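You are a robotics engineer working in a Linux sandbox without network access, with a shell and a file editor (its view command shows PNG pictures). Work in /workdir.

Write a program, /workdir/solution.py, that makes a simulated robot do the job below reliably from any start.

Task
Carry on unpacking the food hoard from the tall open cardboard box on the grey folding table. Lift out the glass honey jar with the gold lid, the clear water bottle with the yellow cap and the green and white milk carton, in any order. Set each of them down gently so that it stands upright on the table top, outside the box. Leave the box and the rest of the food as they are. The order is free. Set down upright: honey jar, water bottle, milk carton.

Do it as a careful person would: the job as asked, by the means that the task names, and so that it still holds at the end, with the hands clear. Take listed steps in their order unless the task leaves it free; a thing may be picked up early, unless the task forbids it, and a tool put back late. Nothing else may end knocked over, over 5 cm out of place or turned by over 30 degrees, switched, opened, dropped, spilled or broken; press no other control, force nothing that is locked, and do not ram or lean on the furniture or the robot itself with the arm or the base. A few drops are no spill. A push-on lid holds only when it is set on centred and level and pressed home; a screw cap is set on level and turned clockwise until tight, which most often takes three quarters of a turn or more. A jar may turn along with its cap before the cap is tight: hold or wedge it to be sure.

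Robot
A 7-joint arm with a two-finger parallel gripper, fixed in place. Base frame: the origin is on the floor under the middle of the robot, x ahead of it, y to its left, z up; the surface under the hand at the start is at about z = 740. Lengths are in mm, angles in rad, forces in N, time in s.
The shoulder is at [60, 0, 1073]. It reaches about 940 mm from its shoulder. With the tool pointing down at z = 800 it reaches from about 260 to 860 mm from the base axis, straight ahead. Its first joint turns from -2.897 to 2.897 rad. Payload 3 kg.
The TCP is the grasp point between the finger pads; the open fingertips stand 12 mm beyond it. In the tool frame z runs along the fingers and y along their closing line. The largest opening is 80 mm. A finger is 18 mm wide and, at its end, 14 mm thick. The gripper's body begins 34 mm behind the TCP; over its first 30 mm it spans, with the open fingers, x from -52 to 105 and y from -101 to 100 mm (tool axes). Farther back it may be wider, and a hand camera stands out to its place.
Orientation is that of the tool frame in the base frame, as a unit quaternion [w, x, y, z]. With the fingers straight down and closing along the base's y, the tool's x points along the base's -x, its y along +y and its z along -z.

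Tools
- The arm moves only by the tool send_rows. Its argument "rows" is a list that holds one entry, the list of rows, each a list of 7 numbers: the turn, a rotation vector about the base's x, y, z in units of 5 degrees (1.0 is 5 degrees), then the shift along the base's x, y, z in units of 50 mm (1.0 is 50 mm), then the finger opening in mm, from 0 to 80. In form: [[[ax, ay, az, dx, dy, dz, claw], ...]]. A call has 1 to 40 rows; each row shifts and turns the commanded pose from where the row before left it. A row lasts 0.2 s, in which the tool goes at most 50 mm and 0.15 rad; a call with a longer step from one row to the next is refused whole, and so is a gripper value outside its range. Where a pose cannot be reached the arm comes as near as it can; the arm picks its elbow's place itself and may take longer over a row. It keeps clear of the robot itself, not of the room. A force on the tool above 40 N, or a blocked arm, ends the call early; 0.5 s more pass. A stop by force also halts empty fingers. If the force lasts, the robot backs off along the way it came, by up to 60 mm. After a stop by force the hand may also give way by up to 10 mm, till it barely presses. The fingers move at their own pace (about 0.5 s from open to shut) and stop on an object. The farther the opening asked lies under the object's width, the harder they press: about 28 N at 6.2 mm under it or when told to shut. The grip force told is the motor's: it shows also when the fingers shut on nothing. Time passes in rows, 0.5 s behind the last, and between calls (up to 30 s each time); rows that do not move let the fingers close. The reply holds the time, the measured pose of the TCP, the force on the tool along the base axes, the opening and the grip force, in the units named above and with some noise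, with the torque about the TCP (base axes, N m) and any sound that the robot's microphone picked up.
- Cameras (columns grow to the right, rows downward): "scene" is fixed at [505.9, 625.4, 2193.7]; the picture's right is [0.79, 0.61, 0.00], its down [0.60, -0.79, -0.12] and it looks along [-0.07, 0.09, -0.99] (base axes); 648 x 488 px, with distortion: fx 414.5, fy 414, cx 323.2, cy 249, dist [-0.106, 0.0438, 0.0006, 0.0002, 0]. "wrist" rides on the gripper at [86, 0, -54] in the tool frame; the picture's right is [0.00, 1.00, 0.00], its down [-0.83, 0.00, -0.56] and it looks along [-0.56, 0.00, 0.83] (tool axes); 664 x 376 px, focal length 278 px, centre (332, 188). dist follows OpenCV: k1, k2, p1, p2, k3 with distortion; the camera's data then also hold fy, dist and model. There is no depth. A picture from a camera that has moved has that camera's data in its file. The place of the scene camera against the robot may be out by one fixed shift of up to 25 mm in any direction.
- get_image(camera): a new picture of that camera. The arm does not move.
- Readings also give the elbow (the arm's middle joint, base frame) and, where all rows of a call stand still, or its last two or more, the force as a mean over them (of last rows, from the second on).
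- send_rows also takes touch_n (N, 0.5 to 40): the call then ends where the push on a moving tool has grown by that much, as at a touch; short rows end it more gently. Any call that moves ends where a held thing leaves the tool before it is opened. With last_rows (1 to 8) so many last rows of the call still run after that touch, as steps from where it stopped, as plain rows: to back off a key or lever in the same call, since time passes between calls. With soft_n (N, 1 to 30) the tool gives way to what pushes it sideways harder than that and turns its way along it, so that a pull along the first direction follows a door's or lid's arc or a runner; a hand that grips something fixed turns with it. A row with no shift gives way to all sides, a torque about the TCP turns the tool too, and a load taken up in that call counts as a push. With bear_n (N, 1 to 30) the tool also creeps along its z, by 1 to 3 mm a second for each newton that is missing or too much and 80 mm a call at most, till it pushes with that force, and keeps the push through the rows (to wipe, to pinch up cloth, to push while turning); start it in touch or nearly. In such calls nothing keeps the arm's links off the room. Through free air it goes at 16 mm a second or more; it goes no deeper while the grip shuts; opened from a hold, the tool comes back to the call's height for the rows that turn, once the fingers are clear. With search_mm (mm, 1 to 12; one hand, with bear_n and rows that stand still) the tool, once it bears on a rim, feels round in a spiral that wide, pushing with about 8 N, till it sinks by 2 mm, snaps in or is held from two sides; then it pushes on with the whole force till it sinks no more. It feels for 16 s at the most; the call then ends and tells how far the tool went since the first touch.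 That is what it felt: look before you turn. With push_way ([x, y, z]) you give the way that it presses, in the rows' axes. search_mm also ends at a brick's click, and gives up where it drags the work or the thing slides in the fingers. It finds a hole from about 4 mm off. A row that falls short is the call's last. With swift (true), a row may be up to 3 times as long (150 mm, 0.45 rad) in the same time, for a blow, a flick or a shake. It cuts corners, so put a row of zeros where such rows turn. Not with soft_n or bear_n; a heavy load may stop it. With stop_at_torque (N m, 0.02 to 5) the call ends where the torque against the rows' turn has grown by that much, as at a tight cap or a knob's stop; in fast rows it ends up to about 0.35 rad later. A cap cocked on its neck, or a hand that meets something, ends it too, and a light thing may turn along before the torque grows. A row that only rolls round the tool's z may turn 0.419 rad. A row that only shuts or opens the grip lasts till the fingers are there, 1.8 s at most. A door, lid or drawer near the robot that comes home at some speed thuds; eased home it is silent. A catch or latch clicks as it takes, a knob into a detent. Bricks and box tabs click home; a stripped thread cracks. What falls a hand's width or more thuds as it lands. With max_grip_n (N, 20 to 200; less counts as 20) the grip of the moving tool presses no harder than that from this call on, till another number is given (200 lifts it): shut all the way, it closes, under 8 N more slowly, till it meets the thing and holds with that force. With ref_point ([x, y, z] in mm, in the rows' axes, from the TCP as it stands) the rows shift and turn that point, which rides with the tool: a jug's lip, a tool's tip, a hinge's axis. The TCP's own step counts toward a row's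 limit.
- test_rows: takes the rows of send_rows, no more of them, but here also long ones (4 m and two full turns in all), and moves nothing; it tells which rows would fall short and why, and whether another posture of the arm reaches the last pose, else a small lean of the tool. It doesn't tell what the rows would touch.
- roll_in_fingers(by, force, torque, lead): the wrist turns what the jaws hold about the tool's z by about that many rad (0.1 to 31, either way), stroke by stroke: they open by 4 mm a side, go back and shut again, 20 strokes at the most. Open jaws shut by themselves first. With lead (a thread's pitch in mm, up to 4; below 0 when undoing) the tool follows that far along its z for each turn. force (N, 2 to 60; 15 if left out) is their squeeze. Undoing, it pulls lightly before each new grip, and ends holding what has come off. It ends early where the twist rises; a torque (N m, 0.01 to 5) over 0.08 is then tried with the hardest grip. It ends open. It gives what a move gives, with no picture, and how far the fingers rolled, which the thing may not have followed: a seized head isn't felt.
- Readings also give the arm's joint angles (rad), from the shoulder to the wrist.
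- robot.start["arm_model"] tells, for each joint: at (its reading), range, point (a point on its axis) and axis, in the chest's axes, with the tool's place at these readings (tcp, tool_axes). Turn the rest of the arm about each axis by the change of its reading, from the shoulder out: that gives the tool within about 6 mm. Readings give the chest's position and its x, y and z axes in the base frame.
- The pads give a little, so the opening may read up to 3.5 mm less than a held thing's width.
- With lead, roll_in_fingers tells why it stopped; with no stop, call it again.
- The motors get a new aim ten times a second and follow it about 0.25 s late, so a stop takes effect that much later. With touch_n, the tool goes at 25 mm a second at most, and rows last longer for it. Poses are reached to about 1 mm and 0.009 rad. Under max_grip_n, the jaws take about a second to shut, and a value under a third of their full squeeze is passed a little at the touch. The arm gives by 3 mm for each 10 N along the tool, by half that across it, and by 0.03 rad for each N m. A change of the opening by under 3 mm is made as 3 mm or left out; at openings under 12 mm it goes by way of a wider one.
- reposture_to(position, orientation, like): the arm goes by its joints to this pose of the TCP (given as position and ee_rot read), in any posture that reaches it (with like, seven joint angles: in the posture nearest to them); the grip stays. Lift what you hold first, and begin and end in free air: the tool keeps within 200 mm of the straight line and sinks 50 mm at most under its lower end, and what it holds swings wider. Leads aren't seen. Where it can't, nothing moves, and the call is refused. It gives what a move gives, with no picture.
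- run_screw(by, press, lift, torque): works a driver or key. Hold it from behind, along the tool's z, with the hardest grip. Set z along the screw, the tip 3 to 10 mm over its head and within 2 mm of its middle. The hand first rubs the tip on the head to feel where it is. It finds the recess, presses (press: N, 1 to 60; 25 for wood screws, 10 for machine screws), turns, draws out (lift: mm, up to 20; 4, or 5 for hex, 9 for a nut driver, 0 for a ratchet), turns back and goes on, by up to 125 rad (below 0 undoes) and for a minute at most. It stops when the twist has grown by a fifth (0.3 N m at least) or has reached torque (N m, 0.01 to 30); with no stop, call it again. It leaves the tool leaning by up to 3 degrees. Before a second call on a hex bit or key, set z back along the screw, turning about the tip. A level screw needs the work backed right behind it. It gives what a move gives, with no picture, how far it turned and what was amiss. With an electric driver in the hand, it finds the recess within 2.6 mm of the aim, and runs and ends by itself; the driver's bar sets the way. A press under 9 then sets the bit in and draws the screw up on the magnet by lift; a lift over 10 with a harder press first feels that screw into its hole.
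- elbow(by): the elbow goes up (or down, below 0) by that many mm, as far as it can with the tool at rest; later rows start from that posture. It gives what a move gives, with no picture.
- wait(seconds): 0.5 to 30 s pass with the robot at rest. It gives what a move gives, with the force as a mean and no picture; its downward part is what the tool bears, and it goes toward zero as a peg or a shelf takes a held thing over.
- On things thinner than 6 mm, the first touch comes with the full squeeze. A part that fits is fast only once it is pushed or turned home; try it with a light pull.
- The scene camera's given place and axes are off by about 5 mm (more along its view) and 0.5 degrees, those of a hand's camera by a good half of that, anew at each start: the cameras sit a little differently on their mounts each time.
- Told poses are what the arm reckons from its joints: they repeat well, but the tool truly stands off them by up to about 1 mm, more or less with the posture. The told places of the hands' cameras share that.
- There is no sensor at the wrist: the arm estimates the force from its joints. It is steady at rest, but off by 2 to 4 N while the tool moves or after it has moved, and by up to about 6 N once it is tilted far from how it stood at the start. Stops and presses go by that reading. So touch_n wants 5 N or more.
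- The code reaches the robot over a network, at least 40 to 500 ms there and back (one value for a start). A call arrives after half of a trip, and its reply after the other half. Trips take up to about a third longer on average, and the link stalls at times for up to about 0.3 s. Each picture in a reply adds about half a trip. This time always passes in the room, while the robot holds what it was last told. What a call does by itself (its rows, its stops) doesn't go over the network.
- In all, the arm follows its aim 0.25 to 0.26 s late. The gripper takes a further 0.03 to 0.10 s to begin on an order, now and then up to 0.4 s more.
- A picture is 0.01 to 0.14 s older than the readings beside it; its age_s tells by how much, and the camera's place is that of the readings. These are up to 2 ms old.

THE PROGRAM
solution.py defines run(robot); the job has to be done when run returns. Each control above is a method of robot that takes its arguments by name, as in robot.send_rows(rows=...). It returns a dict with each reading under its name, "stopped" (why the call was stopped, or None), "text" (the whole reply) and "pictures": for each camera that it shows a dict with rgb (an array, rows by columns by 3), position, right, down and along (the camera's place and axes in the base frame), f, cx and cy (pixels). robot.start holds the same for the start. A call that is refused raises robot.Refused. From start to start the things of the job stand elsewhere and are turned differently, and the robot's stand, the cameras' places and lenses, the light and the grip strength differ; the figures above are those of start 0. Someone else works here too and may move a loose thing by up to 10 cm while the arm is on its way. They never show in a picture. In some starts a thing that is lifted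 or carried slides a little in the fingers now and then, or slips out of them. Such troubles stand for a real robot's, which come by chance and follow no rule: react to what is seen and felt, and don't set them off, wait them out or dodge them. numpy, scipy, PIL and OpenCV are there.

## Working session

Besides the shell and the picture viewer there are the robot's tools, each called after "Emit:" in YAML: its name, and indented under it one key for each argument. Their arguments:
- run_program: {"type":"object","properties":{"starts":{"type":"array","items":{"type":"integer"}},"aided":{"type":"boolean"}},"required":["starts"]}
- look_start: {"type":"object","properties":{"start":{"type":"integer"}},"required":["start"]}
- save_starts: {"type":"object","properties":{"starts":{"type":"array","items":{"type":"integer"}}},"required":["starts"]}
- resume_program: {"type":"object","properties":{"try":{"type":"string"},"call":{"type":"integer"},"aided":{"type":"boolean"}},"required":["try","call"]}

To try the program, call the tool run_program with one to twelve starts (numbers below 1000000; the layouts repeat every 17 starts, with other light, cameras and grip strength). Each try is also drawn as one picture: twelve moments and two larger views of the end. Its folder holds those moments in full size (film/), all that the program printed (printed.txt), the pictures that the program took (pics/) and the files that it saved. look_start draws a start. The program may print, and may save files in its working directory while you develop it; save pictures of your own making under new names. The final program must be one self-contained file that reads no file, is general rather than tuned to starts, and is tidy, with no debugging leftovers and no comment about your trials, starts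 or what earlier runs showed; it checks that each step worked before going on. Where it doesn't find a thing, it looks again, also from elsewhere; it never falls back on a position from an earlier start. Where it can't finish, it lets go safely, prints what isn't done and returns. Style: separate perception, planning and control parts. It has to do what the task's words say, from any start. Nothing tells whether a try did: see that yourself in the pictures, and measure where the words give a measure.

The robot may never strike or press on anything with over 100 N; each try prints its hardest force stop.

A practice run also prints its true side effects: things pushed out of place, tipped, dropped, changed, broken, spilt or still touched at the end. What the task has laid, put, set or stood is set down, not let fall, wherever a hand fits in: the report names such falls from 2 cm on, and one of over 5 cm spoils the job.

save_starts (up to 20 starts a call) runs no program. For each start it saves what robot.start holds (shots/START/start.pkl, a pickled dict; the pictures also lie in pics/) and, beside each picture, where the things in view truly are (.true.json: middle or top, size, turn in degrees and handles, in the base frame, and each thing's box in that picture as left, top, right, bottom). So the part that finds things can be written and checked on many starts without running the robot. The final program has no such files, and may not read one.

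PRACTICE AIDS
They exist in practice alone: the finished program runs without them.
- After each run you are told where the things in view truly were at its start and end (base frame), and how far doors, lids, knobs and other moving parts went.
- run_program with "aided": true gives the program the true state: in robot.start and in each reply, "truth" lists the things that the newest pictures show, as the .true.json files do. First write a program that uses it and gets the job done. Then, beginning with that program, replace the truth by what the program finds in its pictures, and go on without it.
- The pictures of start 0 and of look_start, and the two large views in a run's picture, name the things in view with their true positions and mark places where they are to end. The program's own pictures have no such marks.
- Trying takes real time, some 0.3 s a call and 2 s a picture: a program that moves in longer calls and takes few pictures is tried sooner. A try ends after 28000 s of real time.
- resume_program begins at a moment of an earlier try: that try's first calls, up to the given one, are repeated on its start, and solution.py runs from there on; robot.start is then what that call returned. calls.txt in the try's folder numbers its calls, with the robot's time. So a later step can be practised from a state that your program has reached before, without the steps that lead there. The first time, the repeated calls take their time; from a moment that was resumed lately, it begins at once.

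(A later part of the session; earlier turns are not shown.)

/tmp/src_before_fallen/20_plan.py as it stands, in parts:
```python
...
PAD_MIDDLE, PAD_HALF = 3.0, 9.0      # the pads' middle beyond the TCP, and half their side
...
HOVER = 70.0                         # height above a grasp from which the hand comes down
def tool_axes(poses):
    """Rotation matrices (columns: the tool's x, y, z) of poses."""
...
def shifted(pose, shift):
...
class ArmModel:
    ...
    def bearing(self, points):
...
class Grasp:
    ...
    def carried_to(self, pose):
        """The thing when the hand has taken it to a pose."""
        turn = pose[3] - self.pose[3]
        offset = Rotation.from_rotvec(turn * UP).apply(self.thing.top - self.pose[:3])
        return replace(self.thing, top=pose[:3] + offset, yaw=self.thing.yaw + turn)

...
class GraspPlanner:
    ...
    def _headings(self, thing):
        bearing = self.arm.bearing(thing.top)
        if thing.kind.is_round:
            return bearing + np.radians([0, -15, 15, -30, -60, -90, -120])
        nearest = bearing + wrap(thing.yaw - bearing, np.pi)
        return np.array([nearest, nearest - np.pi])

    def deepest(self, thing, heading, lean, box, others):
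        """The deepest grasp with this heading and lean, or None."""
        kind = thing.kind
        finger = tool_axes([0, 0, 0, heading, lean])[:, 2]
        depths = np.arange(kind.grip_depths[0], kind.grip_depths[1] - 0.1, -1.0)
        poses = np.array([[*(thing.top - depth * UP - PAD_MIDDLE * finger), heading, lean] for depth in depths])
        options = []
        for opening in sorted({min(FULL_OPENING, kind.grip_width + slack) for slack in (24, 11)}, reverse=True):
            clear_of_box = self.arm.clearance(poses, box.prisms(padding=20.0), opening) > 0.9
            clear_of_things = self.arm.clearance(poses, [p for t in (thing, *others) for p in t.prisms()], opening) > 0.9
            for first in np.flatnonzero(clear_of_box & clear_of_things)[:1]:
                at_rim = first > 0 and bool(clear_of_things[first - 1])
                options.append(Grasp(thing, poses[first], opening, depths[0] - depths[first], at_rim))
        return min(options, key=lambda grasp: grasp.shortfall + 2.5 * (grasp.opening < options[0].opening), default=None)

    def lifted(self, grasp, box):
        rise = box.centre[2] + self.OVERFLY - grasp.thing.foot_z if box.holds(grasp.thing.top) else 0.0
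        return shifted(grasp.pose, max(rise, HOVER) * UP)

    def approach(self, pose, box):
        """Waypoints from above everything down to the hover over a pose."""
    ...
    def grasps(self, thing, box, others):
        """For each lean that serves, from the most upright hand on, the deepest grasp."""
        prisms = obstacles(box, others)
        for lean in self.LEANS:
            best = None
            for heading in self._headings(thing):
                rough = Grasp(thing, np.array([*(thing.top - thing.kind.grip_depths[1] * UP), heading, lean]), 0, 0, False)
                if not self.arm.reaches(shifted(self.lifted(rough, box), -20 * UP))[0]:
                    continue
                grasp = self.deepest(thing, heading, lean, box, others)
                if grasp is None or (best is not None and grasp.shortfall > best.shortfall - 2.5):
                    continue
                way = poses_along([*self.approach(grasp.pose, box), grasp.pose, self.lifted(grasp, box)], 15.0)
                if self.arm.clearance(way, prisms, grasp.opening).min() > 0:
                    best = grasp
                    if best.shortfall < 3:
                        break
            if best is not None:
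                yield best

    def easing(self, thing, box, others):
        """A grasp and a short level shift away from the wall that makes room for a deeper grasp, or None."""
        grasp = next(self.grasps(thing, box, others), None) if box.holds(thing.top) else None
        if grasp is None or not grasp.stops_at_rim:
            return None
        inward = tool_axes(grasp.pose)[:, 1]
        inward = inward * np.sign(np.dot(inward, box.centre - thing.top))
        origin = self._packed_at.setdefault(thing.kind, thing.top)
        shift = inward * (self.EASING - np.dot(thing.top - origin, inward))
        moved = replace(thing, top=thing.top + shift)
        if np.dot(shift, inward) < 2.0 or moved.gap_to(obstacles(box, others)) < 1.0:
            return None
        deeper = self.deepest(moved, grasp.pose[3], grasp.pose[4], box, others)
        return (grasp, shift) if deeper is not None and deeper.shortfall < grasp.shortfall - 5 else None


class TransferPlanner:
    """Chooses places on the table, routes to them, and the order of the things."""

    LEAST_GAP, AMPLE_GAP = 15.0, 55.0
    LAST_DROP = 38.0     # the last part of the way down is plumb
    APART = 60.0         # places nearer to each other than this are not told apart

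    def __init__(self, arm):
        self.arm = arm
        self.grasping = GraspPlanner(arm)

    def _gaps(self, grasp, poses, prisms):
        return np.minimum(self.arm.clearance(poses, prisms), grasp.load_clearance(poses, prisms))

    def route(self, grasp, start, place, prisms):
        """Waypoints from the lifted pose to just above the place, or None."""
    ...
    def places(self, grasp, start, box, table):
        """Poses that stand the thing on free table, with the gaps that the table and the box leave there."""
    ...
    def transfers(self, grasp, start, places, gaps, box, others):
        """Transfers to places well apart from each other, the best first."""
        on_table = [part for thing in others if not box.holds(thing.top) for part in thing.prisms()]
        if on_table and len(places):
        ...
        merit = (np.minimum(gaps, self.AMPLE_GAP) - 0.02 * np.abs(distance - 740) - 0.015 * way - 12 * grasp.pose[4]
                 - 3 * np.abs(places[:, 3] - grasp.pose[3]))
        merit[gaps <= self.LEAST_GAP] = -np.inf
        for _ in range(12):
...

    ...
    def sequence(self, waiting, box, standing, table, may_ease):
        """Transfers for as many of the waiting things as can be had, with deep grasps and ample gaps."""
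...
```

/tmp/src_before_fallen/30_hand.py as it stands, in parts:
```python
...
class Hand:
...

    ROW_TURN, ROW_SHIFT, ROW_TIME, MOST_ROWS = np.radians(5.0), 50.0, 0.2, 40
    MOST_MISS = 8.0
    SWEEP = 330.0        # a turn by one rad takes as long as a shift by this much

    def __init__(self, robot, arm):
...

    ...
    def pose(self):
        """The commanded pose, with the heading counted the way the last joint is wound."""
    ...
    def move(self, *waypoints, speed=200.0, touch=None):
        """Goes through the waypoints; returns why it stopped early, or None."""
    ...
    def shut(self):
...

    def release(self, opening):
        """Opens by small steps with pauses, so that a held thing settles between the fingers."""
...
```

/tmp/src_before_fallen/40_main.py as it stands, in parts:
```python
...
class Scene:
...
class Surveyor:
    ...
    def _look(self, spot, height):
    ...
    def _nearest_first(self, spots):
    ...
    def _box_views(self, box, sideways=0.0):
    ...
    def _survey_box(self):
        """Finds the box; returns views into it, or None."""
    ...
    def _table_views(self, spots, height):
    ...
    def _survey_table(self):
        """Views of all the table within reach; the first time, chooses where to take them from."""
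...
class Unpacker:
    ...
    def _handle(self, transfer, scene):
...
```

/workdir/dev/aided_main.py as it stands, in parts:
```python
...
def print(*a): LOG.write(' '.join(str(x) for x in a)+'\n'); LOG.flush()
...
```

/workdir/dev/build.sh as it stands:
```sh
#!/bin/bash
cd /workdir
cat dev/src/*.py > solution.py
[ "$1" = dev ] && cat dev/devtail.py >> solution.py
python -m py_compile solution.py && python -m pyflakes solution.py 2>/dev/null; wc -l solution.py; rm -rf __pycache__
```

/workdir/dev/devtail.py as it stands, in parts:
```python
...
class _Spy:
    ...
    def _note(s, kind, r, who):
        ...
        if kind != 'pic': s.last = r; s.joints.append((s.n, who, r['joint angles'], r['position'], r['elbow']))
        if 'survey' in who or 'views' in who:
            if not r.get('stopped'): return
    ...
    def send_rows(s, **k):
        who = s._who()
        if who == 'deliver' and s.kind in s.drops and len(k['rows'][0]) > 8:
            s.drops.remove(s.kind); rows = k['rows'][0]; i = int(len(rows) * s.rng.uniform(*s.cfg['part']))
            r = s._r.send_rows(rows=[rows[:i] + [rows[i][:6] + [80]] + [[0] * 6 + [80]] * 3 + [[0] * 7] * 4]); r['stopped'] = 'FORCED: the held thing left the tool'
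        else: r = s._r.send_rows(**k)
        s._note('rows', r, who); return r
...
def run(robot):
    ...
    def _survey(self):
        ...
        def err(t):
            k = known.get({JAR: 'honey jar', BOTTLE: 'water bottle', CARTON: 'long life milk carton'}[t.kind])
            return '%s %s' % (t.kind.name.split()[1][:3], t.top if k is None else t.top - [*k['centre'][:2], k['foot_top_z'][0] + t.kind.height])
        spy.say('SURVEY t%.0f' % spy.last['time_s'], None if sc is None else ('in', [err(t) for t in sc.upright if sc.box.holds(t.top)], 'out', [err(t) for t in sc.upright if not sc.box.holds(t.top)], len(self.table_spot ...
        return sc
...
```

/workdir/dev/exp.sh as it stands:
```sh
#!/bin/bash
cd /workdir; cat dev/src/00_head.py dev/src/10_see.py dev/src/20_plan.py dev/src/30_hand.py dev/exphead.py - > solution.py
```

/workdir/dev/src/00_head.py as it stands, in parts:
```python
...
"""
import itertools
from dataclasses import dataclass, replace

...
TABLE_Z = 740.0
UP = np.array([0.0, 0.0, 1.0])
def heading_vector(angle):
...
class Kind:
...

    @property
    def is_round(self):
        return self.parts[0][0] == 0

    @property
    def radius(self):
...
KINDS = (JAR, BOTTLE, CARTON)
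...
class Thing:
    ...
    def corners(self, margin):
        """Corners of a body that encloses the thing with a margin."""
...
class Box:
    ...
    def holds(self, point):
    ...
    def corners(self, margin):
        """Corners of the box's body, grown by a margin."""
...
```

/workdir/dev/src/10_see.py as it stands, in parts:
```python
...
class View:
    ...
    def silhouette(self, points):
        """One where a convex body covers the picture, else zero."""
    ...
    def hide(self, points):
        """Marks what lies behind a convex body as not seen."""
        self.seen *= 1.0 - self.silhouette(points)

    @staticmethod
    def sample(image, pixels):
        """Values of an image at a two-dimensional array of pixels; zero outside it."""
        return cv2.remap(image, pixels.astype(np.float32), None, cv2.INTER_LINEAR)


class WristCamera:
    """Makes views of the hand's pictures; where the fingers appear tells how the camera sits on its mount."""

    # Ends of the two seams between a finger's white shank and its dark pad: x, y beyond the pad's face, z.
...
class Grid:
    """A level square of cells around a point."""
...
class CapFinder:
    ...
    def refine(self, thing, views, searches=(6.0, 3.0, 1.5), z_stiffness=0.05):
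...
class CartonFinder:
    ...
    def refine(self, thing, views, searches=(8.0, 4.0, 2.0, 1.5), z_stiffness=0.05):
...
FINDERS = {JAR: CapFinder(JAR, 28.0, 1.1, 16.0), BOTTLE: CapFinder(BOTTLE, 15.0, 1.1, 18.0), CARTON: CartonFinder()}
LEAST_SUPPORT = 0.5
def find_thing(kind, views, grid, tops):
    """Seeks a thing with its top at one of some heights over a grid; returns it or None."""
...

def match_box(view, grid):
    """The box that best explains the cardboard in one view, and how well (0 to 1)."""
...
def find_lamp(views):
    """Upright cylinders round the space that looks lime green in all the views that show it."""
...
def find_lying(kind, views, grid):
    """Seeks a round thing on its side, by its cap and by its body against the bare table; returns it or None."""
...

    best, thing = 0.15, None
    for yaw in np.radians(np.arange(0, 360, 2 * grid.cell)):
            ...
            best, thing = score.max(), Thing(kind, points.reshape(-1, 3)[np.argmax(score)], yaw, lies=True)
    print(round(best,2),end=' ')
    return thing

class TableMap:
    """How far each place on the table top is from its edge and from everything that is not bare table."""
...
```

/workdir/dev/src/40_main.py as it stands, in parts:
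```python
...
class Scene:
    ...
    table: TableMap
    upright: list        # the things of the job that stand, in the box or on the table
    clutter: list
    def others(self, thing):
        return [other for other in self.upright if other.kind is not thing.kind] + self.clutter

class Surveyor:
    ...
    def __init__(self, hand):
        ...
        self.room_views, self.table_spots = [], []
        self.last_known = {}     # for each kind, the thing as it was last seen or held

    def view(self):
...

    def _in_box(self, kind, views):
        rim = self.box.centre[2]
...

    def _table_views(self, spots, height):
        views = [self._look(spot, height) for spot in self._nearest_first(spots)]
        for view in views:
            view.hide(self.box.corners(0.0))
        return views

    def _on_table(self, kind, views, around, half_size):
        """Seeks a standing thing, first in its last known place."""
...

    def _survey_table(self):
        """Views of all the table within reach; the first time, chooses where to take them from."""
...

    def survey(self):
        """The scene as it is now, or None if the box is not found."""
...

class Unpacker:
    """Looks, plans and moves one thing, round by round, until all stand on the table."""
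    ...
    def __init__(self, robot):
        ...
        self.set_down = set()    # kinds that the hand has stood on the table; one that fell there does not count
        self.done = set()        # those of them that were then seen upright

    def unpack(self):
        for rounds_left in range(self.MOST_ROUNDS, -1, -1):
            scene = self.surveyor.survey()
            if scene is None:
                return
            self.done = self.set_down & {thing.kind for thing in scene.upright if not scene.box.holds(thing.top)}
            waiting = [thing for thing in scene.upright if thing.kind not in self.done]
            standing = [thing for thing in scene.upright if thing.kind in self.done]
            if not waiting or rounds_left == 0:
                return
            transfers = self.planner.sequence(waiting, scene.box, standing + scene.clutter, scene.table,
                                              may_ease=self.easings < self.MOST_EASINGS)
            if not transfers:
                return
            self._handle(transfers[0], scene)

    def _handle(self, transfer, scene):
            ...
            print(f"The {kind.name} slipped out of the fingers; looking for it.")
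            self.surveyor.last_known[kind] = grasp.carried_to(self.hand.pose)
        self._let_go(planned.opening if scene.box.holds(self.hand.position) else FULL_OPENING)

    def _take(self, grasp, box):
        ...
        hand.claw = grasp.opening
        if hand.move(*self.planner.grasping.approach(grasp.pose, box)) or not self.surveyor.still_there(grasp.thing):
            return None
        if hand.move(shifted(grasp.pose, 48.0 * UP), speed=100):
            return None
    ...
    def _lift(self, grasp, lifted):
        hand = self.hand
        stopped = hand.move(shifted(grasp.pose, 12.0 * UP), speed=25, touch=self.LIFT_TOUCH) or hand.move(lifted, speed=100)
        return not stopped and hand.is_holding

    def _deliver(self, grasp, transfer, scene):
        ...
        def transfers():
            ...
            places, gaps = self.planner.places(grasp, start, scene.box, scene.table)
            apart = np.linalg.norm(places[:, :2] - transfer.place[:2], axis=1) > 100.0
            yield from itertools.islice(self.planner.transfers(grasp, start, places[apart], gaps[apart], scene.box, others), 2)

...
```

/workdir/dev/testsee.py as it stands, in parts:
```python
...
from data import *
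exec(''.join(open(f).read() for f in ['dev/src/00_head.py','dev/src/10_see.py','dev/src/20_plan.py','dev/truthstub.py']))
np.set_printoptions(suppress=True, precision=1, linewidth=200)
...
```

View /tmp/a.png

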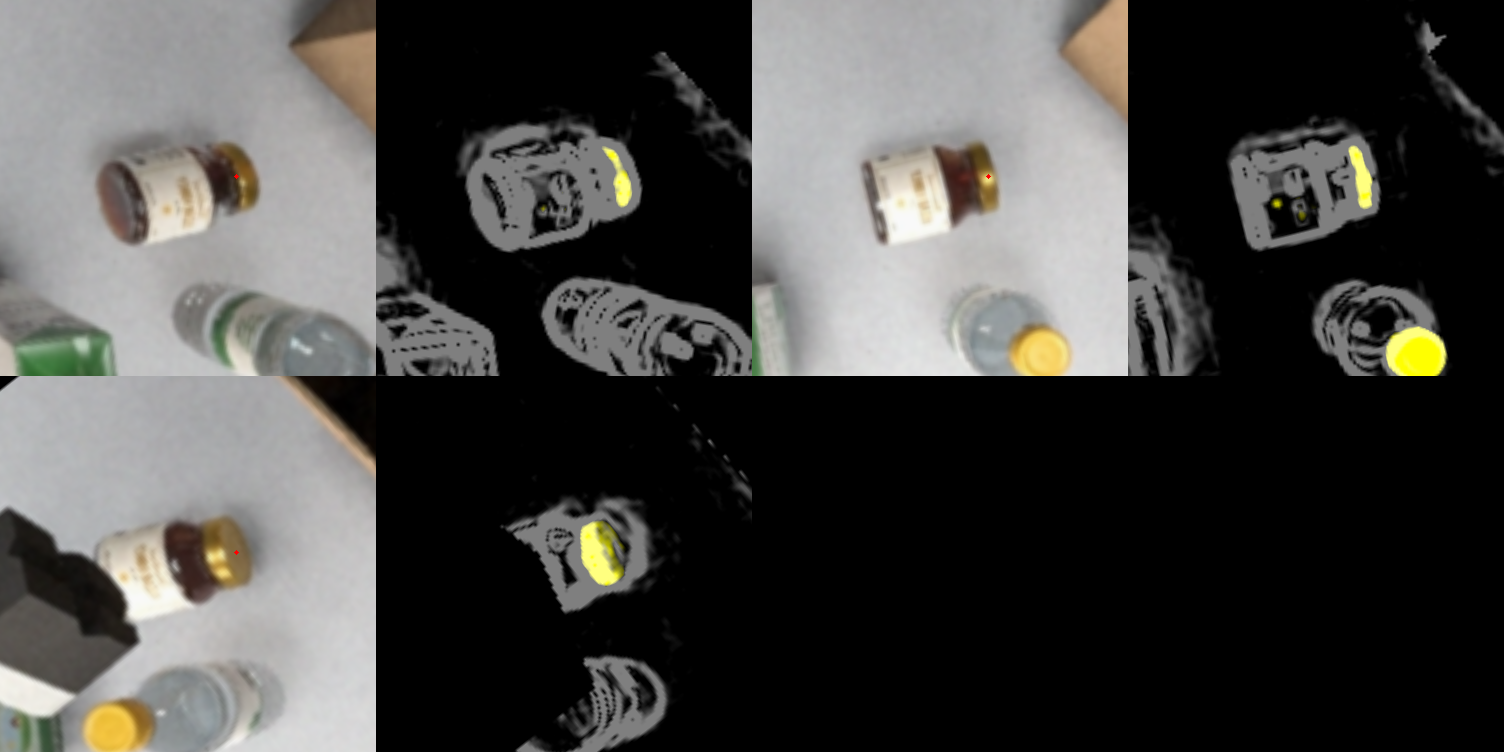

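```bash
cd /workdir; python - <<'E'
def sub(p,pairs):
    s=open(p).read()
    for a,b in pairs:
        assert s.count(a)==1,(p,a,s.count(a)); s=s.replace(a,b)
    open(p,'w').write(s)
sub('dev/src/00_head.py',[("import itertools\n","import copy\nimport itertools\n")])
sub('dev/src/10_see.py',[
("    print(round(best,2),end=' ')\n",""),
("best, thing = 0.15, None","best, thing = 0.12, None"),
('''    @staticmethod
    def sample(image, pixels):''','''    def without(self, things):
        """A copy in which the things are hidden."""
        view = copy.copy(self)
        for thing in things:
            view.hide(thing.corners(0.0))
        return view

    @staticmethod
    def sample(image, pixels):'''),
("        self.seen *= 1.0 - self.silhouette(points)","        self.seen = self.seen * (1.0 - self.silhouette(points))"),
('''def match_box(view, grid):''','''def fit_standing(thing, views, least_support):
    """Fits a thing that is taken to stand on the table; None if the views do not bear that out."""
    finder, top = FINDERS[thing.kind], TABLE_Z + thing.kind.height
    thing = replace(thing, top=np.array([*thing.top[:2], top]))
    free, support = finder.refine(thing, views, z_stiffness=0.2)
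    if support < least_support or abs(free.top[2] - top) > 20.0:
        return None
    return finder.refine(replace(thing, yaw=free.yaw), views, z_stiffness=10.0)[0]


def match_box(view, grid):'''),
])
sub('dev/src/20_plan.py',[
('''    @property
    def hang(self):
        """How far the thing's foot is under the TCP."""
        return self.pose[2] - self.thing.foot_z
''','''    LYING_DEPTH = 14.0   # how far from its top a lying thing is held

    @property
    def held(self):
        """The thing as it hangs in the fingers: one that lay swings plumb."""
        if not self.thing.lies:
            return self.thing
        return Thing(self.thing.kind, self.pose[:3] + PAD_MIDDLE * tool_axes(self.pose)[:, 2] + self.LYING_DEPTH * UP)

    @property
    def hang(self):
        """How far the thing's foot is under the TCP."""
        return self.pose[2] - self.held.foot_z
'''),
('''.apply(self.thing.top - self.pose[:3])
        return replace(self.thing, top''','''.apply(self.held.top - self.pose[:3])
        return replace(self.held, top'''),
('''        if thing.kind.is_round:
            return bearing + np''','''        if thing.kind.is_round and not thing.lies:
            return bearing + np'''),
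('''    def deepest(self, thing, heading, lean, box, others):''','''    @staticmethod
    def _pad_places(thing):
        """Places for the pads' middle, a millimetre apart, from the deepest up."""
        if thing.lies:
            return thing.top + Grasp.LYING_DEPTH * heading_vector(thing.yaw) + np.arange(9.0)[:, None] * UP
        deepest, shallowest = thing.kind.grip_depths
        return thing.top - np.arange(deepest, shallowest - 0.1, -1.0)[:, None] * UP

    def deepest(self, thing, heading, lean, box, others):'''),
('''        depths = np.arange(kind.grip_depths[0], kind.grip_depths[1] - 0.1, -1.0)
        poses = np.array([[*(thing.top - depth * UP - PAD_MIDDLE * finger), heading, lean] for depth in depths])
''','''        poses = np.array([[*(pads - PAD_MIDDLE * finger), heading, lean] for pads in self._pad_places(thing)])
'''),
("opening, depths[0] - depths[first], at_rim))","opening, float(first), at_rim))"),
('''        rise = box.centre[2] + self.OVERFLY - grasp.thing.foot_z if box.holds(grasp.thing.top) else 0.0
        return shifted(grasp.pose, max(rise, HOVER) * UP)''','''        foot_z = box.centre[2] + self.OVERFLY if box.holds(grasp.thing.top) else TABLE_Z + HOVER
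        return shifted(grasp.pose, max(foot_z - grasp.held.foot_z, HOVER) * UP)'''),
("np.array([*(thing.top - thing.kind.grip_depths[1] * UP), heading, lean])","np.array([*self._pad_places(thing)[-1], heading, lean])"),
('''if box.holds(thing.top) else None
        if grasp is None or not grasp.stops_at_rim:''','''if box.holds(thing.top) else None
        if grasp is None or not grasp.stops_at_rim or thing.kind.is_round:'''),
('''    APART = 60.0         # places nearer to each other than this are not told apart
''','''    APART = 60.0         # places nearer to each other than this are not told apart
    ELSEWHERE = 100.0    # how far from a place that did not serve, or from where a thing fell, a fresh one lies
'''),
('''                 - 3 * np.abs(places[:, 3] - grasp.pose[3]))''','''                 - 3 * np.abs(places[:, 3] - grasp.pose[3]) - 30 * (way < self.ELSEWHERE))'''),
])
sub('dev/src/30_hand.py',[
('''    def release(self, opening):''','''    def slacken(self):
        """Eases the grip for a moment, so that the held thing swings plumb."""
        self.reading = self.robot.send_rows(rows=[[[0, 0, 0, 0, 0, 0, self.opening - self.LIGHT_SQUEEZE]] * 10])
        self.shut()

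    def release(self, opening):'''),
('''    MOST_MISS = 8.0
''','''    MOST_MISS = 8.0
    LIGHT_SQUEEZE = 2.4  # an opening this far under a thing's width bears it, but lets it turn
'''),
])
p='dev/src/40_main.py'; s=open(p).read()
a=s.index("    def _in_box(self, kind, views):"); b=s.index("    def _survey_table(self):")
s=s[:a]+'''    def _table_views(self, spots, height):
        views = [self._look(spot, height) for spot in self._nearest_first(spots)]
        for view in views:
            view.hide(self.box.corners(0.0))
        return views

'''+s[b:]
a=s.index("    def survey(self):"); b=s.index("class Unpacker:")
s=s[:a]+'''    def _unclaimed(self, kind, views):
        """The views without the things already found whose tops could be taken for this one's."""
        return [view.without(thing for thing in self.found.values() if thing.kind.is_round == kind.is_round) for view in views]

    def _in_place(self, kind, views):
        """The thing, if it stands on the table where it was last had."""
        last = self.last_known.get(kind)
        return None if last is None or last.lies or self.box.holds(last.top) else fit_standing(last, views, 0.7)

    def _in_box(self, kind, views):
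        tops = self.box.centre[2] + np.arange(-30.0, 70.0, 8.0)
        thing = find_thing(kind, self._unclaimed(kind, views), Grid(self.box.centre, 200.0, 3.0), tops)
        return thing if thing is not None and self.box.holds(thing.top) else None

    def _on_table(self, kind, views, grid):
        views = self._unclaimed(kind, views)
        thing = find_thing(kind, views, grid, [TABLE_Z + kind.height])
        return (thing and fit_standing(thing, views, LEAST_SUPPORT)) or find_lying(kind, views, grid)

    def _astray(self, kind, views):
        """Seeks a thing all over the table, and looks from close by there and where it was last had."""
        for guess in (self._on_table(kind, views, Grid(self.box.centre, 900.0, 5.0)), self.last_known.get(kind)):
            if guess is not None and not self.box.holds(guess.top):
                middle = guess.corners(0.0).mean(0)
                aside = 50.0 * heading_vector(self.hand.arm.bearing(middle) + np.pi / 2)
                thing = self._on_table(kind, self._table_views([middle - aside, middle + aside], self.LOW), Grid(middle, 330.0, 3.0))
                if thing is not None:
                    return thing
        return None

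    def _find_things(self, table_views, box_views):
        """Seeks each thing where it is expected, then elsewhere on the table, then in the box from other sides."""
        self.found = {}
        for search in (lambda kind: self._in_place(kind, table_views),
                       lambda kind: self._in_box(kind, box_views),
                       lambda kind: self._astray(kind, table_views),
                       lambda kind: self._in_box(kind, self._box_views(self.box, -50.0) + self._box_views(self.box, 50.0))):
            for kind in KINDS:
                thing = self.found.get(kind) or search(kind)
                if thing is not None:
                    self.found[kind] = self.last_known[kind] = thing
        return [self.found[kind] for kind in KINDS if kind in self.found]

    def survey(self):
        """The scene as it is now, or None if the box is not found."""
        if self.box is None and self._survey_box() is None:
            return None
        table_views = self._survey_table()
        box_views = self._survey_box()
        if box_views is None:
            return None
        things = self._find_things(table_views, box_views)
        self.table = TableMap(table_views, [thing for thing in things if not self.box.holds(thing.top)], self.table)
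        return Scene(self.box, self.table, things, find_lamp(table_views + self.room_views[:1]))

    def still_there(self, thing):
        """Whether the hand's camera, from where it is, sees an upright thing in its place."""
        seen, support = FINDERS[thing.kind].refine(thing, [self.view()], (4.0, 2.0, 1.5), z_stiffness=0.7)
        return support > 0.3 and np.linalg.norm(seen.top - thing.top) < 6.0


'''+s[b:]
open(p,'w').write(s)
sub(p,[
("    upright: list        # the things of the job that stand, in the box or on the table","    things: list         # the things of the job that are in sight, in the box or on the table"),
("for other in self.upright if","for other in self.things if"),
('''        self.last_known = {}     # for each kind, the thing as it was last seen or held
''','''        self.found = {}          # for each kind, the thing as the newest survey shows it
        self.last_known = {}     # for each kind, the thing as it was last seen or held
'''),
('''        self.done = set()        # those of them that were then seen upright
''','''        self.done = set()        # those of them that were then seen upright
        self.slipped = set()     # kinds that have left the fingers, and so may stand askew
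'''),
('''        for rounds_left in range(self.MOST_ROUNDS, -1, -1):
            scene = self.surveyor.survey()
            if scene is None:
                return
            self.done = self.set_down & {thing.kind for thing in scene.upright if not scene.box.holds(thing.top)}
            waiting = [thing for thing in scene.upright if thing.kind not in self.done]
            standing = [thing for thing in scene.upright if thing.kind in self.done]
            if not waiting or rounds_left == 0:
                return
            transfers = self.planner.sequence(waiting, scene.box, standing + scene.clutter, scene.table,
                                              may_ease=self.easings < self.MOST_EASINGS)
            if not transfers:
                return
            self._handle(transfers[0], scene)
''','''        idle_rounds = 0
        for rounds_left in range(self.MOST_ROUNDS, -1, -1):
            scene = self.surveyor.survey()
            transfer = None if scene is None else self._next_transfer(scene)
            idle_rounds = idle_rounds + 1 if transfer is None else 0
            if len(self.done) == len(KINDS) or idle_rounds == 2 or rounds_left == 0:
                return
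            if transfer is not None:
                self._handle(transfer, scene)

    def _next_transfer(self, scene):
        """Notes what is done; returns the transfer to make next, or None."""
        self.done = self.set_down & {thing.kind for thing in scene.things if not (thing.lies or scene.box.holds(thing.top))}
        waiting = [thing for thing in scene.things if thing.kind not in self.done]
        fixed = [thing for thing in scene.things if thing.kind in self.done] + scene.clutter
        may_ease = self.easings < self.MOST_EASINGS
        return next(iter(self.planner.sequence(waiting, scene.box, fixed, scene.table, may_ease)), None) if waiting else None
'''),
('''            self.surveyor.last_known[kind] = grasp.carried_to(self.hand.pose)
''','''            self.slipped.add(kind)
            self.surveyor.last_known[kind] = grasp.carried_to(self.hand.pose)
'''),
('''        if hand.move(*self.planner.grasping.approach(grasp.pose, box)) or not self.surveyor.still_there(grasp.thing):
            return None
        if hand.move(shifted(grasp.pose, 48.0 * UP), speed=100):''','''        if hand.move(*self.planner.grasping.approach(grasp.pose, box)):
            return None
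        if not (grasp.thing.lies or self.surveyor.still_there(grasp.thing)):
            return None
        if hand.move(shifted(grasp.pose, 48.0 * UP), speed=100):'''),
('''        stopped = hand.move(shifted(grasp.pose, 12.0 * UP), speed=25, touch=self.LIFT_TOUCH) or hand.move(lifted, speed=100)
        return''','''        stopped = (hand.move(shifted(grasp.pose, 12.0 * UP), speed=25, touch=self.LIFT_TOUCH)
                   or hand.move(lifted, speed=50 if grasp.thing.lies else 100))
        if not stopped and hand.is_holding and (grasp.thing.lies or grasp.thing.kind in self.slipped):
            hand.slacken()
        return'''),
("axis=1) > 100.0\n","axis=1) > self.planner.ELSEWHERE\n"),
])
sub('dev/devtail.py',[("[err(t) for t in sc.upright if sc.box.holds(t.top)]","[err(t) for t in sc.things if sc.box.holds(t.top)]"),("[err(t) for t in sc.upright if not","[err(t) for t in sc.things if not"),
("            return '%s %s' % (t.kind.name","            if t.lies: return '%s LIES %s yaw %d' % (t.kind.name.split()[1][:3], t.top if k is None else t.top + t.kind.height / 2 * heading_vector(t.yaw) - k['centre'], np.degrees(t.yaw))\n            return '%s %s' % (t.kind.name"),
("if 'survey' in who or 'views' in who:","if 'survey' in who or 'views' in who or 'find_things' in who:"),
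])
E
grep -n "upright" dev/*.py | head; dev/build.sh dev; cat dev/testsee.py | head -40
```

```text
1563 solution.py
import sys, time, glob
sys.path.insert(0,'dev')
from data import *
exec(''.join(open(f).read() for f in ['dev/src/00_head.py','dev/src/10_see.py','dev/src/20_plan.py','dev/truthstub.py']))
np.set_printoptions(suppress=True, precision=1, linewidth=200)
def args(e):
    w,x,y,z=e['ee_rot']; return e['pic'],np.array(e['position']),Rotation.from_quat([x,y,z,w]),e['opening']
def load(r):
    L=loadlog(r); d={}
    for e in L: d.setdefault((e['tag'],e['cam']),e)
    cam=WristCamera()
    for k in 'ABCD': cam.calibrate(*args(d[k,'wrist']))
    return d,cam
def tool(e,d):
    w,x,y,z=e['ee_rot']; return Rotation.from_quat([x,y,z,w]).inv().apply(d)
if __name__=='__main__':
  for r in sorted(glob.glob('runs/00[89]_*')):
    d,cam=load(r)
    V=[cam.view(*args(d[k,'wrist'])) for k in 'ABC']; th=truth_things(d['A','wrist']['truth']); tb=truth_box(th)
    t=time.time(); box,sc=match_box(V[0],Grid(V[0].position,400,8)); b2=refine_box(box,V)
    s='%s sd %s box %.2f %s %.1f | '%(r[5:],np.std(cam._offsets,0),sc,np.array([*tb.local(b2.centre),b2.centre[2]-1030]),np.degrees(wrap(b2.lid_heading-tb.lid_heading)))
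    for k in KINDS:
        f=find_thing(k,V,Grid(b2.centre,200,3),np.arange(1000,1100,8))
        if f is None: s+='None | '; continue
        sup=FINDERS[k].refine(f,V)[1]
        e=f.top-th[k].top; e[:2]=tb.local(tb.centre+e)
        s+='%s %.2f '%(e,sup)+('%.1f'%np.degrees(wrap(f.yaw-th[k].yaw,np.pi)) if k is CARTON else '')+' | '
    print(s,'%.1fs'%(time.time()-t))
```

```bash
cd /workdir; python - <<'E'
p='dev/devtail.py'; s=open(p).read()
a=s.index("        if who == 'deliver' and s.kind in s.drops"); b=s.index("        else: r = s._r.send_rows(**k)")
s=s[:a]+'''        mode = s.cfg.get('mode', 'carry'); rows = k['rows'][0]; forced = None
        if s.kind in s.drops:
            a = s.rng.uniform(0, 6.283); d = np.array([np.cos(a), np.sin(a), 0])
            if mode == 'carry' and who == 'deliver' and len(rows) > 8: i = int(len(rows) * s.rng.uniform(*s.cfg['part'])); forced = rows[:i] + [rows[i][:6] + [80]]
            if mode == 'lift' and who == 'lift' and sum(r[5] for r in rows) > 1: off = s.rng.uniform(*s.cfg['offset']) / 50 if 'jar' in s.kind else 0.12; forced = [[0, 0, 0, 0, 0, 0.36, 0]] * 4 + [[0, 0, 0, *(d * off / 2), 0]] * 2 + [[0] * 7] * 2
            if mode == 'tip' and who == 'deliver/lower': forced = [[0, 0, 0, 0, 0, 0.2, 0]] * 2 + [[*(d * 1.0), 0, 0, 0, 0]] * (11 if 'jar' in s.kind else 6) + [[0] * 7] * 2
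        if forced:
            s.drops.remove(s.kind)
            r = s._r.send_rows(rows=[np.array(forced + [[0] * 6 + [80]] * 4 + [[0] * 7] * 4, float).tolist()]); r['stopped'] = 'FORCED: the held thing left the tool'
            if mode == 'tip': r = s._r.send_rows(rows=[[[0, 0, 0, 0, 0, 0.6, 0]] * 4 + [[*(-d).tolist(), 0, 0, 0, 0]] * (11 if 'jar' in s.kind else 6)]); r['stopped'] = 'FORCED: the held thing left the tool'
'''+s[b:]
open(p,'w').write(s)
E
echo '{"kinds":["honey jar"],"n":1,"mode":"lift","offset":[25,45],"part":[0.4,0.8]}' > dev/drop.json; dev/build.sh dev
```

```text
1570 solution.py
```

Emit:
run_program:
  starts: [10,12,0,5,7,13]
  aided: true

```text
start 10: the program ran to its end; ended at 305 s after 160 calls; force stops 0; side effects: none; picture: runs/033_start10/film.png
truly, at the start (base frame, mm): honey jar middle [655.0, 90.0, 1011.0], turned 180.0 degrees; folding table top [890.0, 155.0, 740.0], turned 180.0 degrees; water bottle middle [675.0, -27.0, 960.0], turned 180.0 degrees; long life milk carton middle [635.0, -96.0, 955.0], turned 180.0 degrees; tuck flap middle [435.0, 27.0, 1047.0], turned to 3.0 degrees (shut 0.0, open 90.0); cardboard box lid middle [508.0, 20.0, 1029.0], turned to 180.1 degrees (shut 0.0, open 180.0); lid middle [635.0, -96.0, 1054.0], turned 180.0 degrees; lid middle [675.0, -27.0, 1063.0], turned 180.0 degrees; lid middle [655.0, 90.0, 1056.0], turned 180.0 degrees; locking tab middle [736.0, 13.0, 1001.0], turned to -0.0 degrees (shut 0.0, open 90.0); locking tongue middle [748.0, 13.0, 1017.0], turned to -6.0 degrees (shut 0.0, open 60.0)
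truly, at the end (base frame, mm): honey jar middle [693.0, 400.0, 788.0], turned 166.0 degrees; folding table top [890.0, 155.0, 740.0], turned 180.0 degrees; water bottle middle [806.0, 301.0, 846.0], turned -153.0 degrees; long life milk carton middle [500.0, 399.0, 841.0], turned 178.0 degrees; cardboard box lid middle [508.0, 20.0, 1028.0], turned to 180.5 degrees (shut 0.0, open 180.0); locking tongue middle [748.0, 13.0, 1017.0], turned to -6.0 degrees (shut 0.0, open 60.0); locking tab middle [736.0, 13.0, 1001.0], turned to -0.1 degrees (shut 0.0, open 90.0); tuck flap middle [435.0, 27.0, 1046.0], turned to 3.0 degrees (shut 0.0, open 90.0); can of kidney beans middle [662.0, 91.0, 908.0], turned -70.0 degrees; tall cardboard box middle [650.0, 15.0, 885.0], turned 180.0 degrees; trail meal pouch middle [650.0, 33.0, 838.0], turned 180.0 degrees; can of tomatoes middle [635.0, -96.0, 798.0], turned 180.0 degrees; can of tomatoes middle [675.0, -27.0, 798.0], turned 180.0 degrees; can of kidney beans middle [662.0, 91.0, 798.0], turned -140.0 degrees
truly, parts that move: tuck flap turns from 0 (shut) to 90 (open) degrees: 3 at the start, 3 to 3 on the way, 3 at the end; cardboard box lid turns from 0 (shut) to 180 (open) degrees: 180.1 at the start, 180.1 to 180.5 on the way, 180.5 at the end; locking tab turns from 0 (shut) to 90 (open) degrees: -0 at the start, -0.1 to -0 on the way, -0.1 at the end; locking tongue turns from 0 (shut) to 60 (open) degrees: -6 at the start, -6 to -6 on the way, -6 at the end
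The honey jar slipped out of the fingers; looking for it.
The honey jar was not gripped; looking again.
Done: the honey jar, the water bottle and the milk carton stand on the table.

start 12: the program ran to its end; ended at 298 s after 161 calls; force stops 0; side effects: none; picture: runs/033_start12/film.png
truly, at the start (base frame, mm): honey jar middle [655.0, 91.0, 1011.0], turned 180.0 degrees; folding table top [890.0, 155.0, 740.0], turned -180.0 degrees; water bottle middle [675.0, -26.0, 960.0], turned 180.0 degrees; long life milk carton middle [635.0, -94.0, 955.0], turned -180.0 degrees; lid middle [655.0, 91.0, 1056.0], turned -180.0 degrees; tuck flap middle [435.0, 28.0, 1047.0], turned to 3.0 degrees (shut 0.0, open 90.0); cardboard box lid middle [508.0, 21.0, 1029.0], turned to 180.1 degrees (shut 0.0, open 180.0); lid middle [675.0, -26.0, 1063.0], turned 180.0 degrees; lid middle [635.0, -94.0, 1054.0], turned -180.0 degrees; locking tongue middle [748.0, 14.0, 1017.0], turned to -6.0 degrees (shut 0.0, open 60.0); locking tab middle [736.0, 14.0, 1001.0], turned to -0.0 degrees (shut 0.0, open 90.0); can of kidney beans middle [661.0, 92.0, 908.0], turned -70.0 degrees; tall cardboard box middle [650.0, 16.0, 885.0], turned -180.0 degrees
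truly, at the end (base frame, mm): honey jar middle [681.0, 379.0, 788.0], turned -164.0 degrees; folding table top [890.0, 155.0, 740.0], turned -180.0 degrees; water bottle middle [539.0, 419.0, 846.0], turned -178.0 degrees; long life milk carton middle [401.0, 340.0, 841.0], turned 180.0 degrees; cardboard box lid middle [508.0, 21.0, 1028.0], turned to 180.5 degrees (shut 0.0, open 180.0); locking tongue middle [748.0, 14.0, 1017.0], turned to -6.0 degrees (shut 0.0, open 60.0); locking tab middle [736.0, 14.0, 1001.0], turned to -0.1 degrees (shut 0.0, open 90.0); tuck flap middle [435.0, 28.0, 1046.0], turned to 3.0 degrees (shut 0.0, open 90.0); can of kidney beans middle [659.0, 88.0, 908.0], turned -70.0 degrees; tall cardboard box middle [650.0, 16.0, 885.0], turned -180.0 degrees; trail meal pouch middle [650.0, 34.0, 838.0], turned 180.0 degrees; can of tomatoes middle [636.0, -95.0, 798.0], turned -180.0 degrees; can of tomatoes middle [675.0, -26.0, 798.0], turned -180.0 degrees; can of kidney beans middle [662.0, 92.0, 798.0], turned -140.0 degrees
truly, parts that move: tuck flap turns from 0 (shut) to 90 (open) degrees: 3 at the start, 3 to 3 on the way, 3 at the end; cardboard box lid turns from 0 (shut) to 180 (open) degrees: 180.1 at the start, 180.1 to 180.5 on the way, 180.5 at the end; locking tongue turns from 0 (shut) to 60 (open) degrees: -6 at the start, -6 to -6 on the way, -6 at the end; locking tab turns from 0 (shut) to 90 (open) degrees: -0 at the start, -0.1 to -0 on the way, -0.1 at the end
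The honey jar slipped out of the fingers; looking for it.
The honey jar slipped out of the fingers; looking for it.
Done: the honey jar, the water bottle and the milk carton stand on the table.

start 0: the program ran to its end; ended at 287 s after 150 calls; force stops 0; side effects: none; picture: runs/033_start0/film.png
truly, at the start (base frame, mm): honey jar middle [519.0, 479.0, 1011.0], turned -135.0 degrees; folding table top [555.0, 774.0, 740.0], turned -135.0 degrees; water bottle middle [616.0, 410.0, 960.0], turned -135.0 degrees; long life milk carton middle [636.0, 333.0, 955.0], turned -135.0 degrees; tuck flap middle [408.0, 278.0, 1047.0], turned to 3.0 degrees (shut 0.0, open 90.0); cardboard box lid middle [464.0, 325.0, 1029.0], turned to 180.1 degrees (shut 0.0, open 180.0); lid middle [519.0, 479.0, 1056.0], turned -135.0 degrees; lid middle [616.0, 410.0, 1063.0], turned -135.0 degrees; lid middle [636.0, 333.0, 1054.0], turned -135.0 degrees; can of kidney beans middle [523.0, 484.0, 908.0], turned -25.0 degrees
truly, at the end (base frame, mm): honey jar middle [368.0, 658.0, 788.0], turned -89.0 degrees; folding table top [555.0, 774.0, 740.0], turned -135.0 degrees; water bottle middle [239.0, 766.0, 846.0], turned -115.0 degrees; long life milk carton middle [220.0, 600.0, 841.0], turned -150.0 degrees; cardboard box lid middle [464.0, 325.0, 1028.0], turned to 180.6 degrees (shut 0.0, open 180.0); locking tongue middle [639.0, 490.0, 1017.0], turned to -6.0 degrees (shut 0.0, open 60.0); tuck flap middle [407.0, 278.0, 1046.0], turned to 3.0 degrees (shut 0.0, open 90.0); locking tab middle [630.0, 481.0, 1001.0], turned to -0.1 degrees (shut 0.0, open 90.0); can of kidney beans middle [522.0, 484.0, 908.0], turned -25.0 degrees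; tall cardboard box middle [568.0, 422.0, 885.0], turned -135.0 degrees; trail meal pouch middle [555.0, 435.0, 838.0], turned -135.0 degrees; lid middle [220.0, 600.0, 941.0], turned -150.0 degrees; can of kidney beans middle [523.0, 484.0, 798.0], turned -95.0 degrees; can of tomatoes middle [616.0, 411.0, 798.0], turned -135.0 degrees; lid middle [368.0, 658.0, 832.0], turned -89.0 degrees; can of tomatoes middle [636.0, 334.0, 798.0], turned -135.0 degrees
truly, parts that move: tuck flap turns from 0 (shut) to 90 (open) degrees: 3 at the start, 3 to 3 on the way, 3 at the end; cardboard box lid turns from 0 (shut) to 180 (open) degrees: 180.1 at the start, 180.1 to 180.6 on the way, 180.6 at the end; locking tongue turns from 0 (shut) to 60 (open) degrees: -6 at the start, -6 to -6 on the way, -6 at the end; locking tab turns from 0 (shut) to 90 (open) degrees: -0 at the start, -0.1 to -0 on the way, -0.1 at the end
The honey jar slipped out of the fingers; looking for it.
Done: the honey jar, the water bottle and the milk carton stand on the table.

start 5: the program ran to its end; ended at 683 s after 379 calls; force stops 0; side effects: honey tipped; honey was dropped, not set down; picture: runs/033_start5/film.png
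truly, at the start (base frame, mm): honey jar middle [411.0, 587.0, 1011.0], turned -135.0 degrees; folding table top [590.0, 739.0, 740.0], turned -135.0 degrees; water bottle middle [508.0, 518.0, 960.0], turned -135.0 degrees; long life milk carton middle [528.0, 441.0, 955.0], turned -135.0 degrees; tuck flap middle [300.0, 386.0, 1047.0], turned to 3.0 degrees (shut 0.0, open 90.0); lid middle [528.0, 441.0, 1054.0], turned -135.0 degrees; cardboard box lid middle [356.0, 433.0, 1029.0], turned to 180.1 degrees (shut 0.0, open 180.0); lid middle [508.0, 518.0, 1063.0], turned -135.0 degrees; lid middle [411.0, 587.0, 1056.0], turned -135.0 degrees
truly, at the end (base frame, mm): honey jar middle [452.0, 486.0, 862.0], turned -67.0 degrees; folding table top [590.0, 739.0, 740.0], turned -135.0 degrees; water bottle middle [243.0, 759.0, 846.0], turned -153.0 degrees; long life milk carton middle [533.0, 437.0, 955.0], turned -135.0 degrees; lid middle [533.0, 437.0, 1054.0], turned -135.0 degrees; cardboard box lid middle [352.0, 437.0, 1024.0], turned to 184.4 degrees (shut 0.0, open 180.0); tuck flap middle [294.0, 390.0, 1037.0], turned to 3.1 degrees (shut 0.0, open 90.0); locking tongue middle [528.0, 601.0, 1017.0], turned to -6.0 degrees (shut 0.0, open 60.0); locking tab middle [519.0, 592.0, 1001.0], turned to -0.4 degrees (shut 0.0, open 90.0); lid middle [479.0, 459.0, 884.0], turned -67.0 degrees; can of kidney beans middle [409.0, 598.0, 908.0], turned -26.0 degrees; tall cardboard box middle [457.0, 533.0, 885.0], turned -135.0 degrees; can of tomatoes middle [525.0, 443.0, 798.0], turned -135.0 degrees; trail meal pouch middle [436.0, 549.0, 831.0]; can of tomatoes middle [513.0, 521.0, 798.0], turned -131.0 degrees; can of kidney beans middle [410.0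, 597.0, 798.0], turned -96.0 degrees
truly, parts that move: tuck flap turns from 0 (shut) to 90 (open) degrees: 3 at the start, 3 to 3.1 on the way, 3.1 at the end; cardboard box lid turns from 0 (shut) to 180 (open) degrees: 180.1 at the start, 180.1 to 184.4 on the way, 184.4 at the end; locking tongue turns from 0 (shut) to 60 (open) degrees: -6 at the start, -6 to -6 on the way, -6 at the end; locking tab turns from 0 (shut) to 90 (open) degrees: -0 at the start, -0.4 to -0 on the way, -0.4 at the end
The honey jar slipped out of the fingers; looking for it.
The milk carton was not gripped; looking again.
The milk carton was not gripped; looking again.
The milk carton was not gripped; looking again.
The milk carton was not gripped; looking again.
The milk carton was not gripped; looking again.
The milk carton was not gripped; looking again.
The milk carton was not gripped; looking again.
The milk carton was not gripped; looking again.
The milk carton was not gripped; looking again.
The milk carton was not gripped; looking again.
Not done: not seen upright on the table: honey jar, milk carton.

start 7: the program ran to its end; ended at 442 s after 211 calls; force stops 0; side effects: honey was dropped, not set down; honey jar was let fall 7 cm into its place; picture: runs/033_start7/film.png
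truly, at the start (base frame, mm): honey jar middle [471.0, 597.0, 1011.0], turned -135.0 degrees; folding table top [590.0, 810.0, 740.0], turned -135.0 degrees; water bottle middle [568.0, 529.0, 960.0], turned -135.0 degrees; long life milk carton middle [588.0, 452.0, 955.0], turned -135.0 degrees; tuck flap middle [360.0, 397.0, 1047.0], turned to 3.0 degrees (shut 0.0, open 90.0); cardboard box lid middle [416.0, 444.0, 1029.0], turned to 180.1 degrees (shut 0.0, open 180.0); lid middle [471.0, 597.0, 1056.0], turned -135.0 degrees; lid middle [568.0, 529.0, 1063.0], turned -135.0 degrees; lid middle [588.0, 452.0, 1054.0], turned -135.0 degrees
truly, at the end (base frame, mm): honey jar middle [412.0, 599.0, 1005.0], turned -126.0 degrees; folding table top [590.0, 810.0, 740.0], turned -135.0 degrees; water bottle middle [286.0, 790.0, 846.0], turned -107.0 degrees; long life milk carton middle [121.0, 698.0, 841.0], turned -140.0 degrees; cardboard box lid middle [414.0, 444.0, 1027.0], turned to 181.1 degrees (shut 0.0, open 180.0); locking tongue middle [588.0, 609.0, 1017.0], turned to -6.0 degrees (shut 0.0, open 60.0); locking tab middle [579.0, 601.0, 1001.0], turned to -0.1 degrees (shut 0.0, open 90.0); tuck flap middle [357.0, 397.0, 1045.0], turned to 3.0 degrees (shut 0.0, open 90.0); lid middle [395.0, 598.0, 1046.0], turned -126.0 degrees; can of kidney beans middle [474.0, 604.0, 908.0], turned -24.0 degrees; tall cardboard box middle [517.0, 541.0, 885.0], turned -135.0 degrees; trail meal pouch middle [504.0, 554.0, 838.0], turned -135.0 degrees; can of tomatoes middle [586.0, 453.0, 798.0], turned -135.0 degrees; can of tomatoes middle [564.0, 530.0, 798.0], turned -135.0 degrees; can of kidney beans middle [473.0, 604.0, 798.0], turned -94.0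 degrees
truly, parts that move: tuck flap turns from 0 (shut) to 90 (open) degrees: 3 at the start, 3 to 3 on the way, 3 at the end; cardboard box lid turns from 0 (shut) to 180 (open) degrees: 180.1 at the start, 180.1 to 181.1 on the way, 181.1 at the end; locking tongue turns from 0 (shut) to 60 (open) degrees: -6 at the start, -6 to -6 on the way, -6 at the end; locking tab turns from 0 (shut) to 90 (open) degrees: -0 at the start, -0.1 to -0 on the way, -0.1 at the end
The honey jar slipped out of the fingers; looking for it.
The honey jar was not gripped; looking again.
The honey jar was not gripped; looking again.
The honey jar slipped out of the fingers; looking for it.
The honey jar was not gripped; looking again.
The honey jar was not gripped; looking again.
Not done: not seen upright on the table: honey jar.

start 13: the program ran to its end; ended at 475 s after 221 calls; force stops 0; side effects: honey tipped; honey was dropped, not set down; picture: runs/033_start13/film.png
truly, at the start (base frame, mm): honey jar middle [501.0, 448.0, 1011.0], turned -135.0 degrees; folding table top [590.0, 739.0, 740.0], turned -135.0 degrees; water bottle middle [598.0, 380.0, 960.0], turned -135.0 degrees; long life milk carton middle [619.0, 303.0, 955.0], turned -135.0 degrees; lid middle [501.0, 448.0, 1056.0], turned -135.0 degrees; tuck flap middle [390.0, 248.0, 1047.0], turned to 3.0 degrees (shut 0.0, open 90.0); cardboard box lid middle [447.0, 295.0, 1029.0], turned to 180.1 degrees (shut 0.0, open 180.0); lid middle [598.0, 380.0, 1063.0], turned -135.0 degrees; lid middle [619.0, 303.0, 1054.0], turned -135.0 degrees; locking tongue middle [622.0, 459.0, 1017.0], turned to -6.0 degrees (shut 0.0, open 60.0); locking tab middle [613.0, 450.0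, 1001.0], turned to -0.0 degrees (shut 0.0, open 90.0); can of kidney beans middle [505.0, 453.0, 908.0], turned -25.0 degrees
truly, at the end (base frame, mm): honey jar middle [475.0, 441.0, 997.0], turned -36.0 degrees; folding table top [590.0, 739.0, 740.0], turned -135.0 degrees; water bottle middle [440.0, 680.0, 846.0], turned -109.0 degrees; long life milk carton middle [280.0, 701.0, 841.0], turned -152.0 degrees; cardboard box lid middle [446.0, 294.0, 1027.0], turned to 181.7 degrees (shut 0.0, open 180.0); lid middle [447.0, 407.0, 996.0], turned -36.0 degrees; tuck flap middle [390.0, 246.0, 1043.0], turned to 3.0 degrees (shut 0.0, open 90.0); locking tongue middle [620.0, 459.0, 1017.0], turned to -6.0 degrees (shut 0.0, open 60.0); locking tab middle [612.0, 450.0, 1001.0], turned to -0.1 degrees (shut 0.0, open 90.0); can of kidney beans middle [502.0, 453.0, 908.0], turned -26.0 degrees; tall cardboard box middle [550.0, 391.0, 885.0], turned -135.0 degrees; lid middle [440.0, 680.0, 950.0], turned -109.0 degrees; trail meal pouch middle [537.0, 404.0, 838.0], turned -135.0 degrees; can of kidney beans middle [505.0, 454.0, 798.0], turned -95.0 degrees; lid middle [280.0, 701.0, 941.0], turned -152.0 degrees; can of tomatoes middle [597.0, 380.0, 798.0], turned -135.0 degrees
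truly, parts that move: tuck flap turns from 0 (shut) to 90 (open) degrees: 3 at the start, 3 to 3 on the way, 3 at the end; cardboard box lid turns from 0 (shut) to 180 (open) degrees: 180.1 at the start, 180.1 to 181.7 on the way, 181.7 at the end; locking tongue turns from 0 (shut) to 60 (open) degrees: -6 at the start, -6 to -6 on the way, -6 at the end; locking tab turns from 0 (shut) to 90 (open) degrees: -0 at the start, -0.1 to -0 on the way, -0.1 at the end
The honey jar slipped out of the fingers; looking for it.
Not done: not seen upright on the table: honey jar.
```

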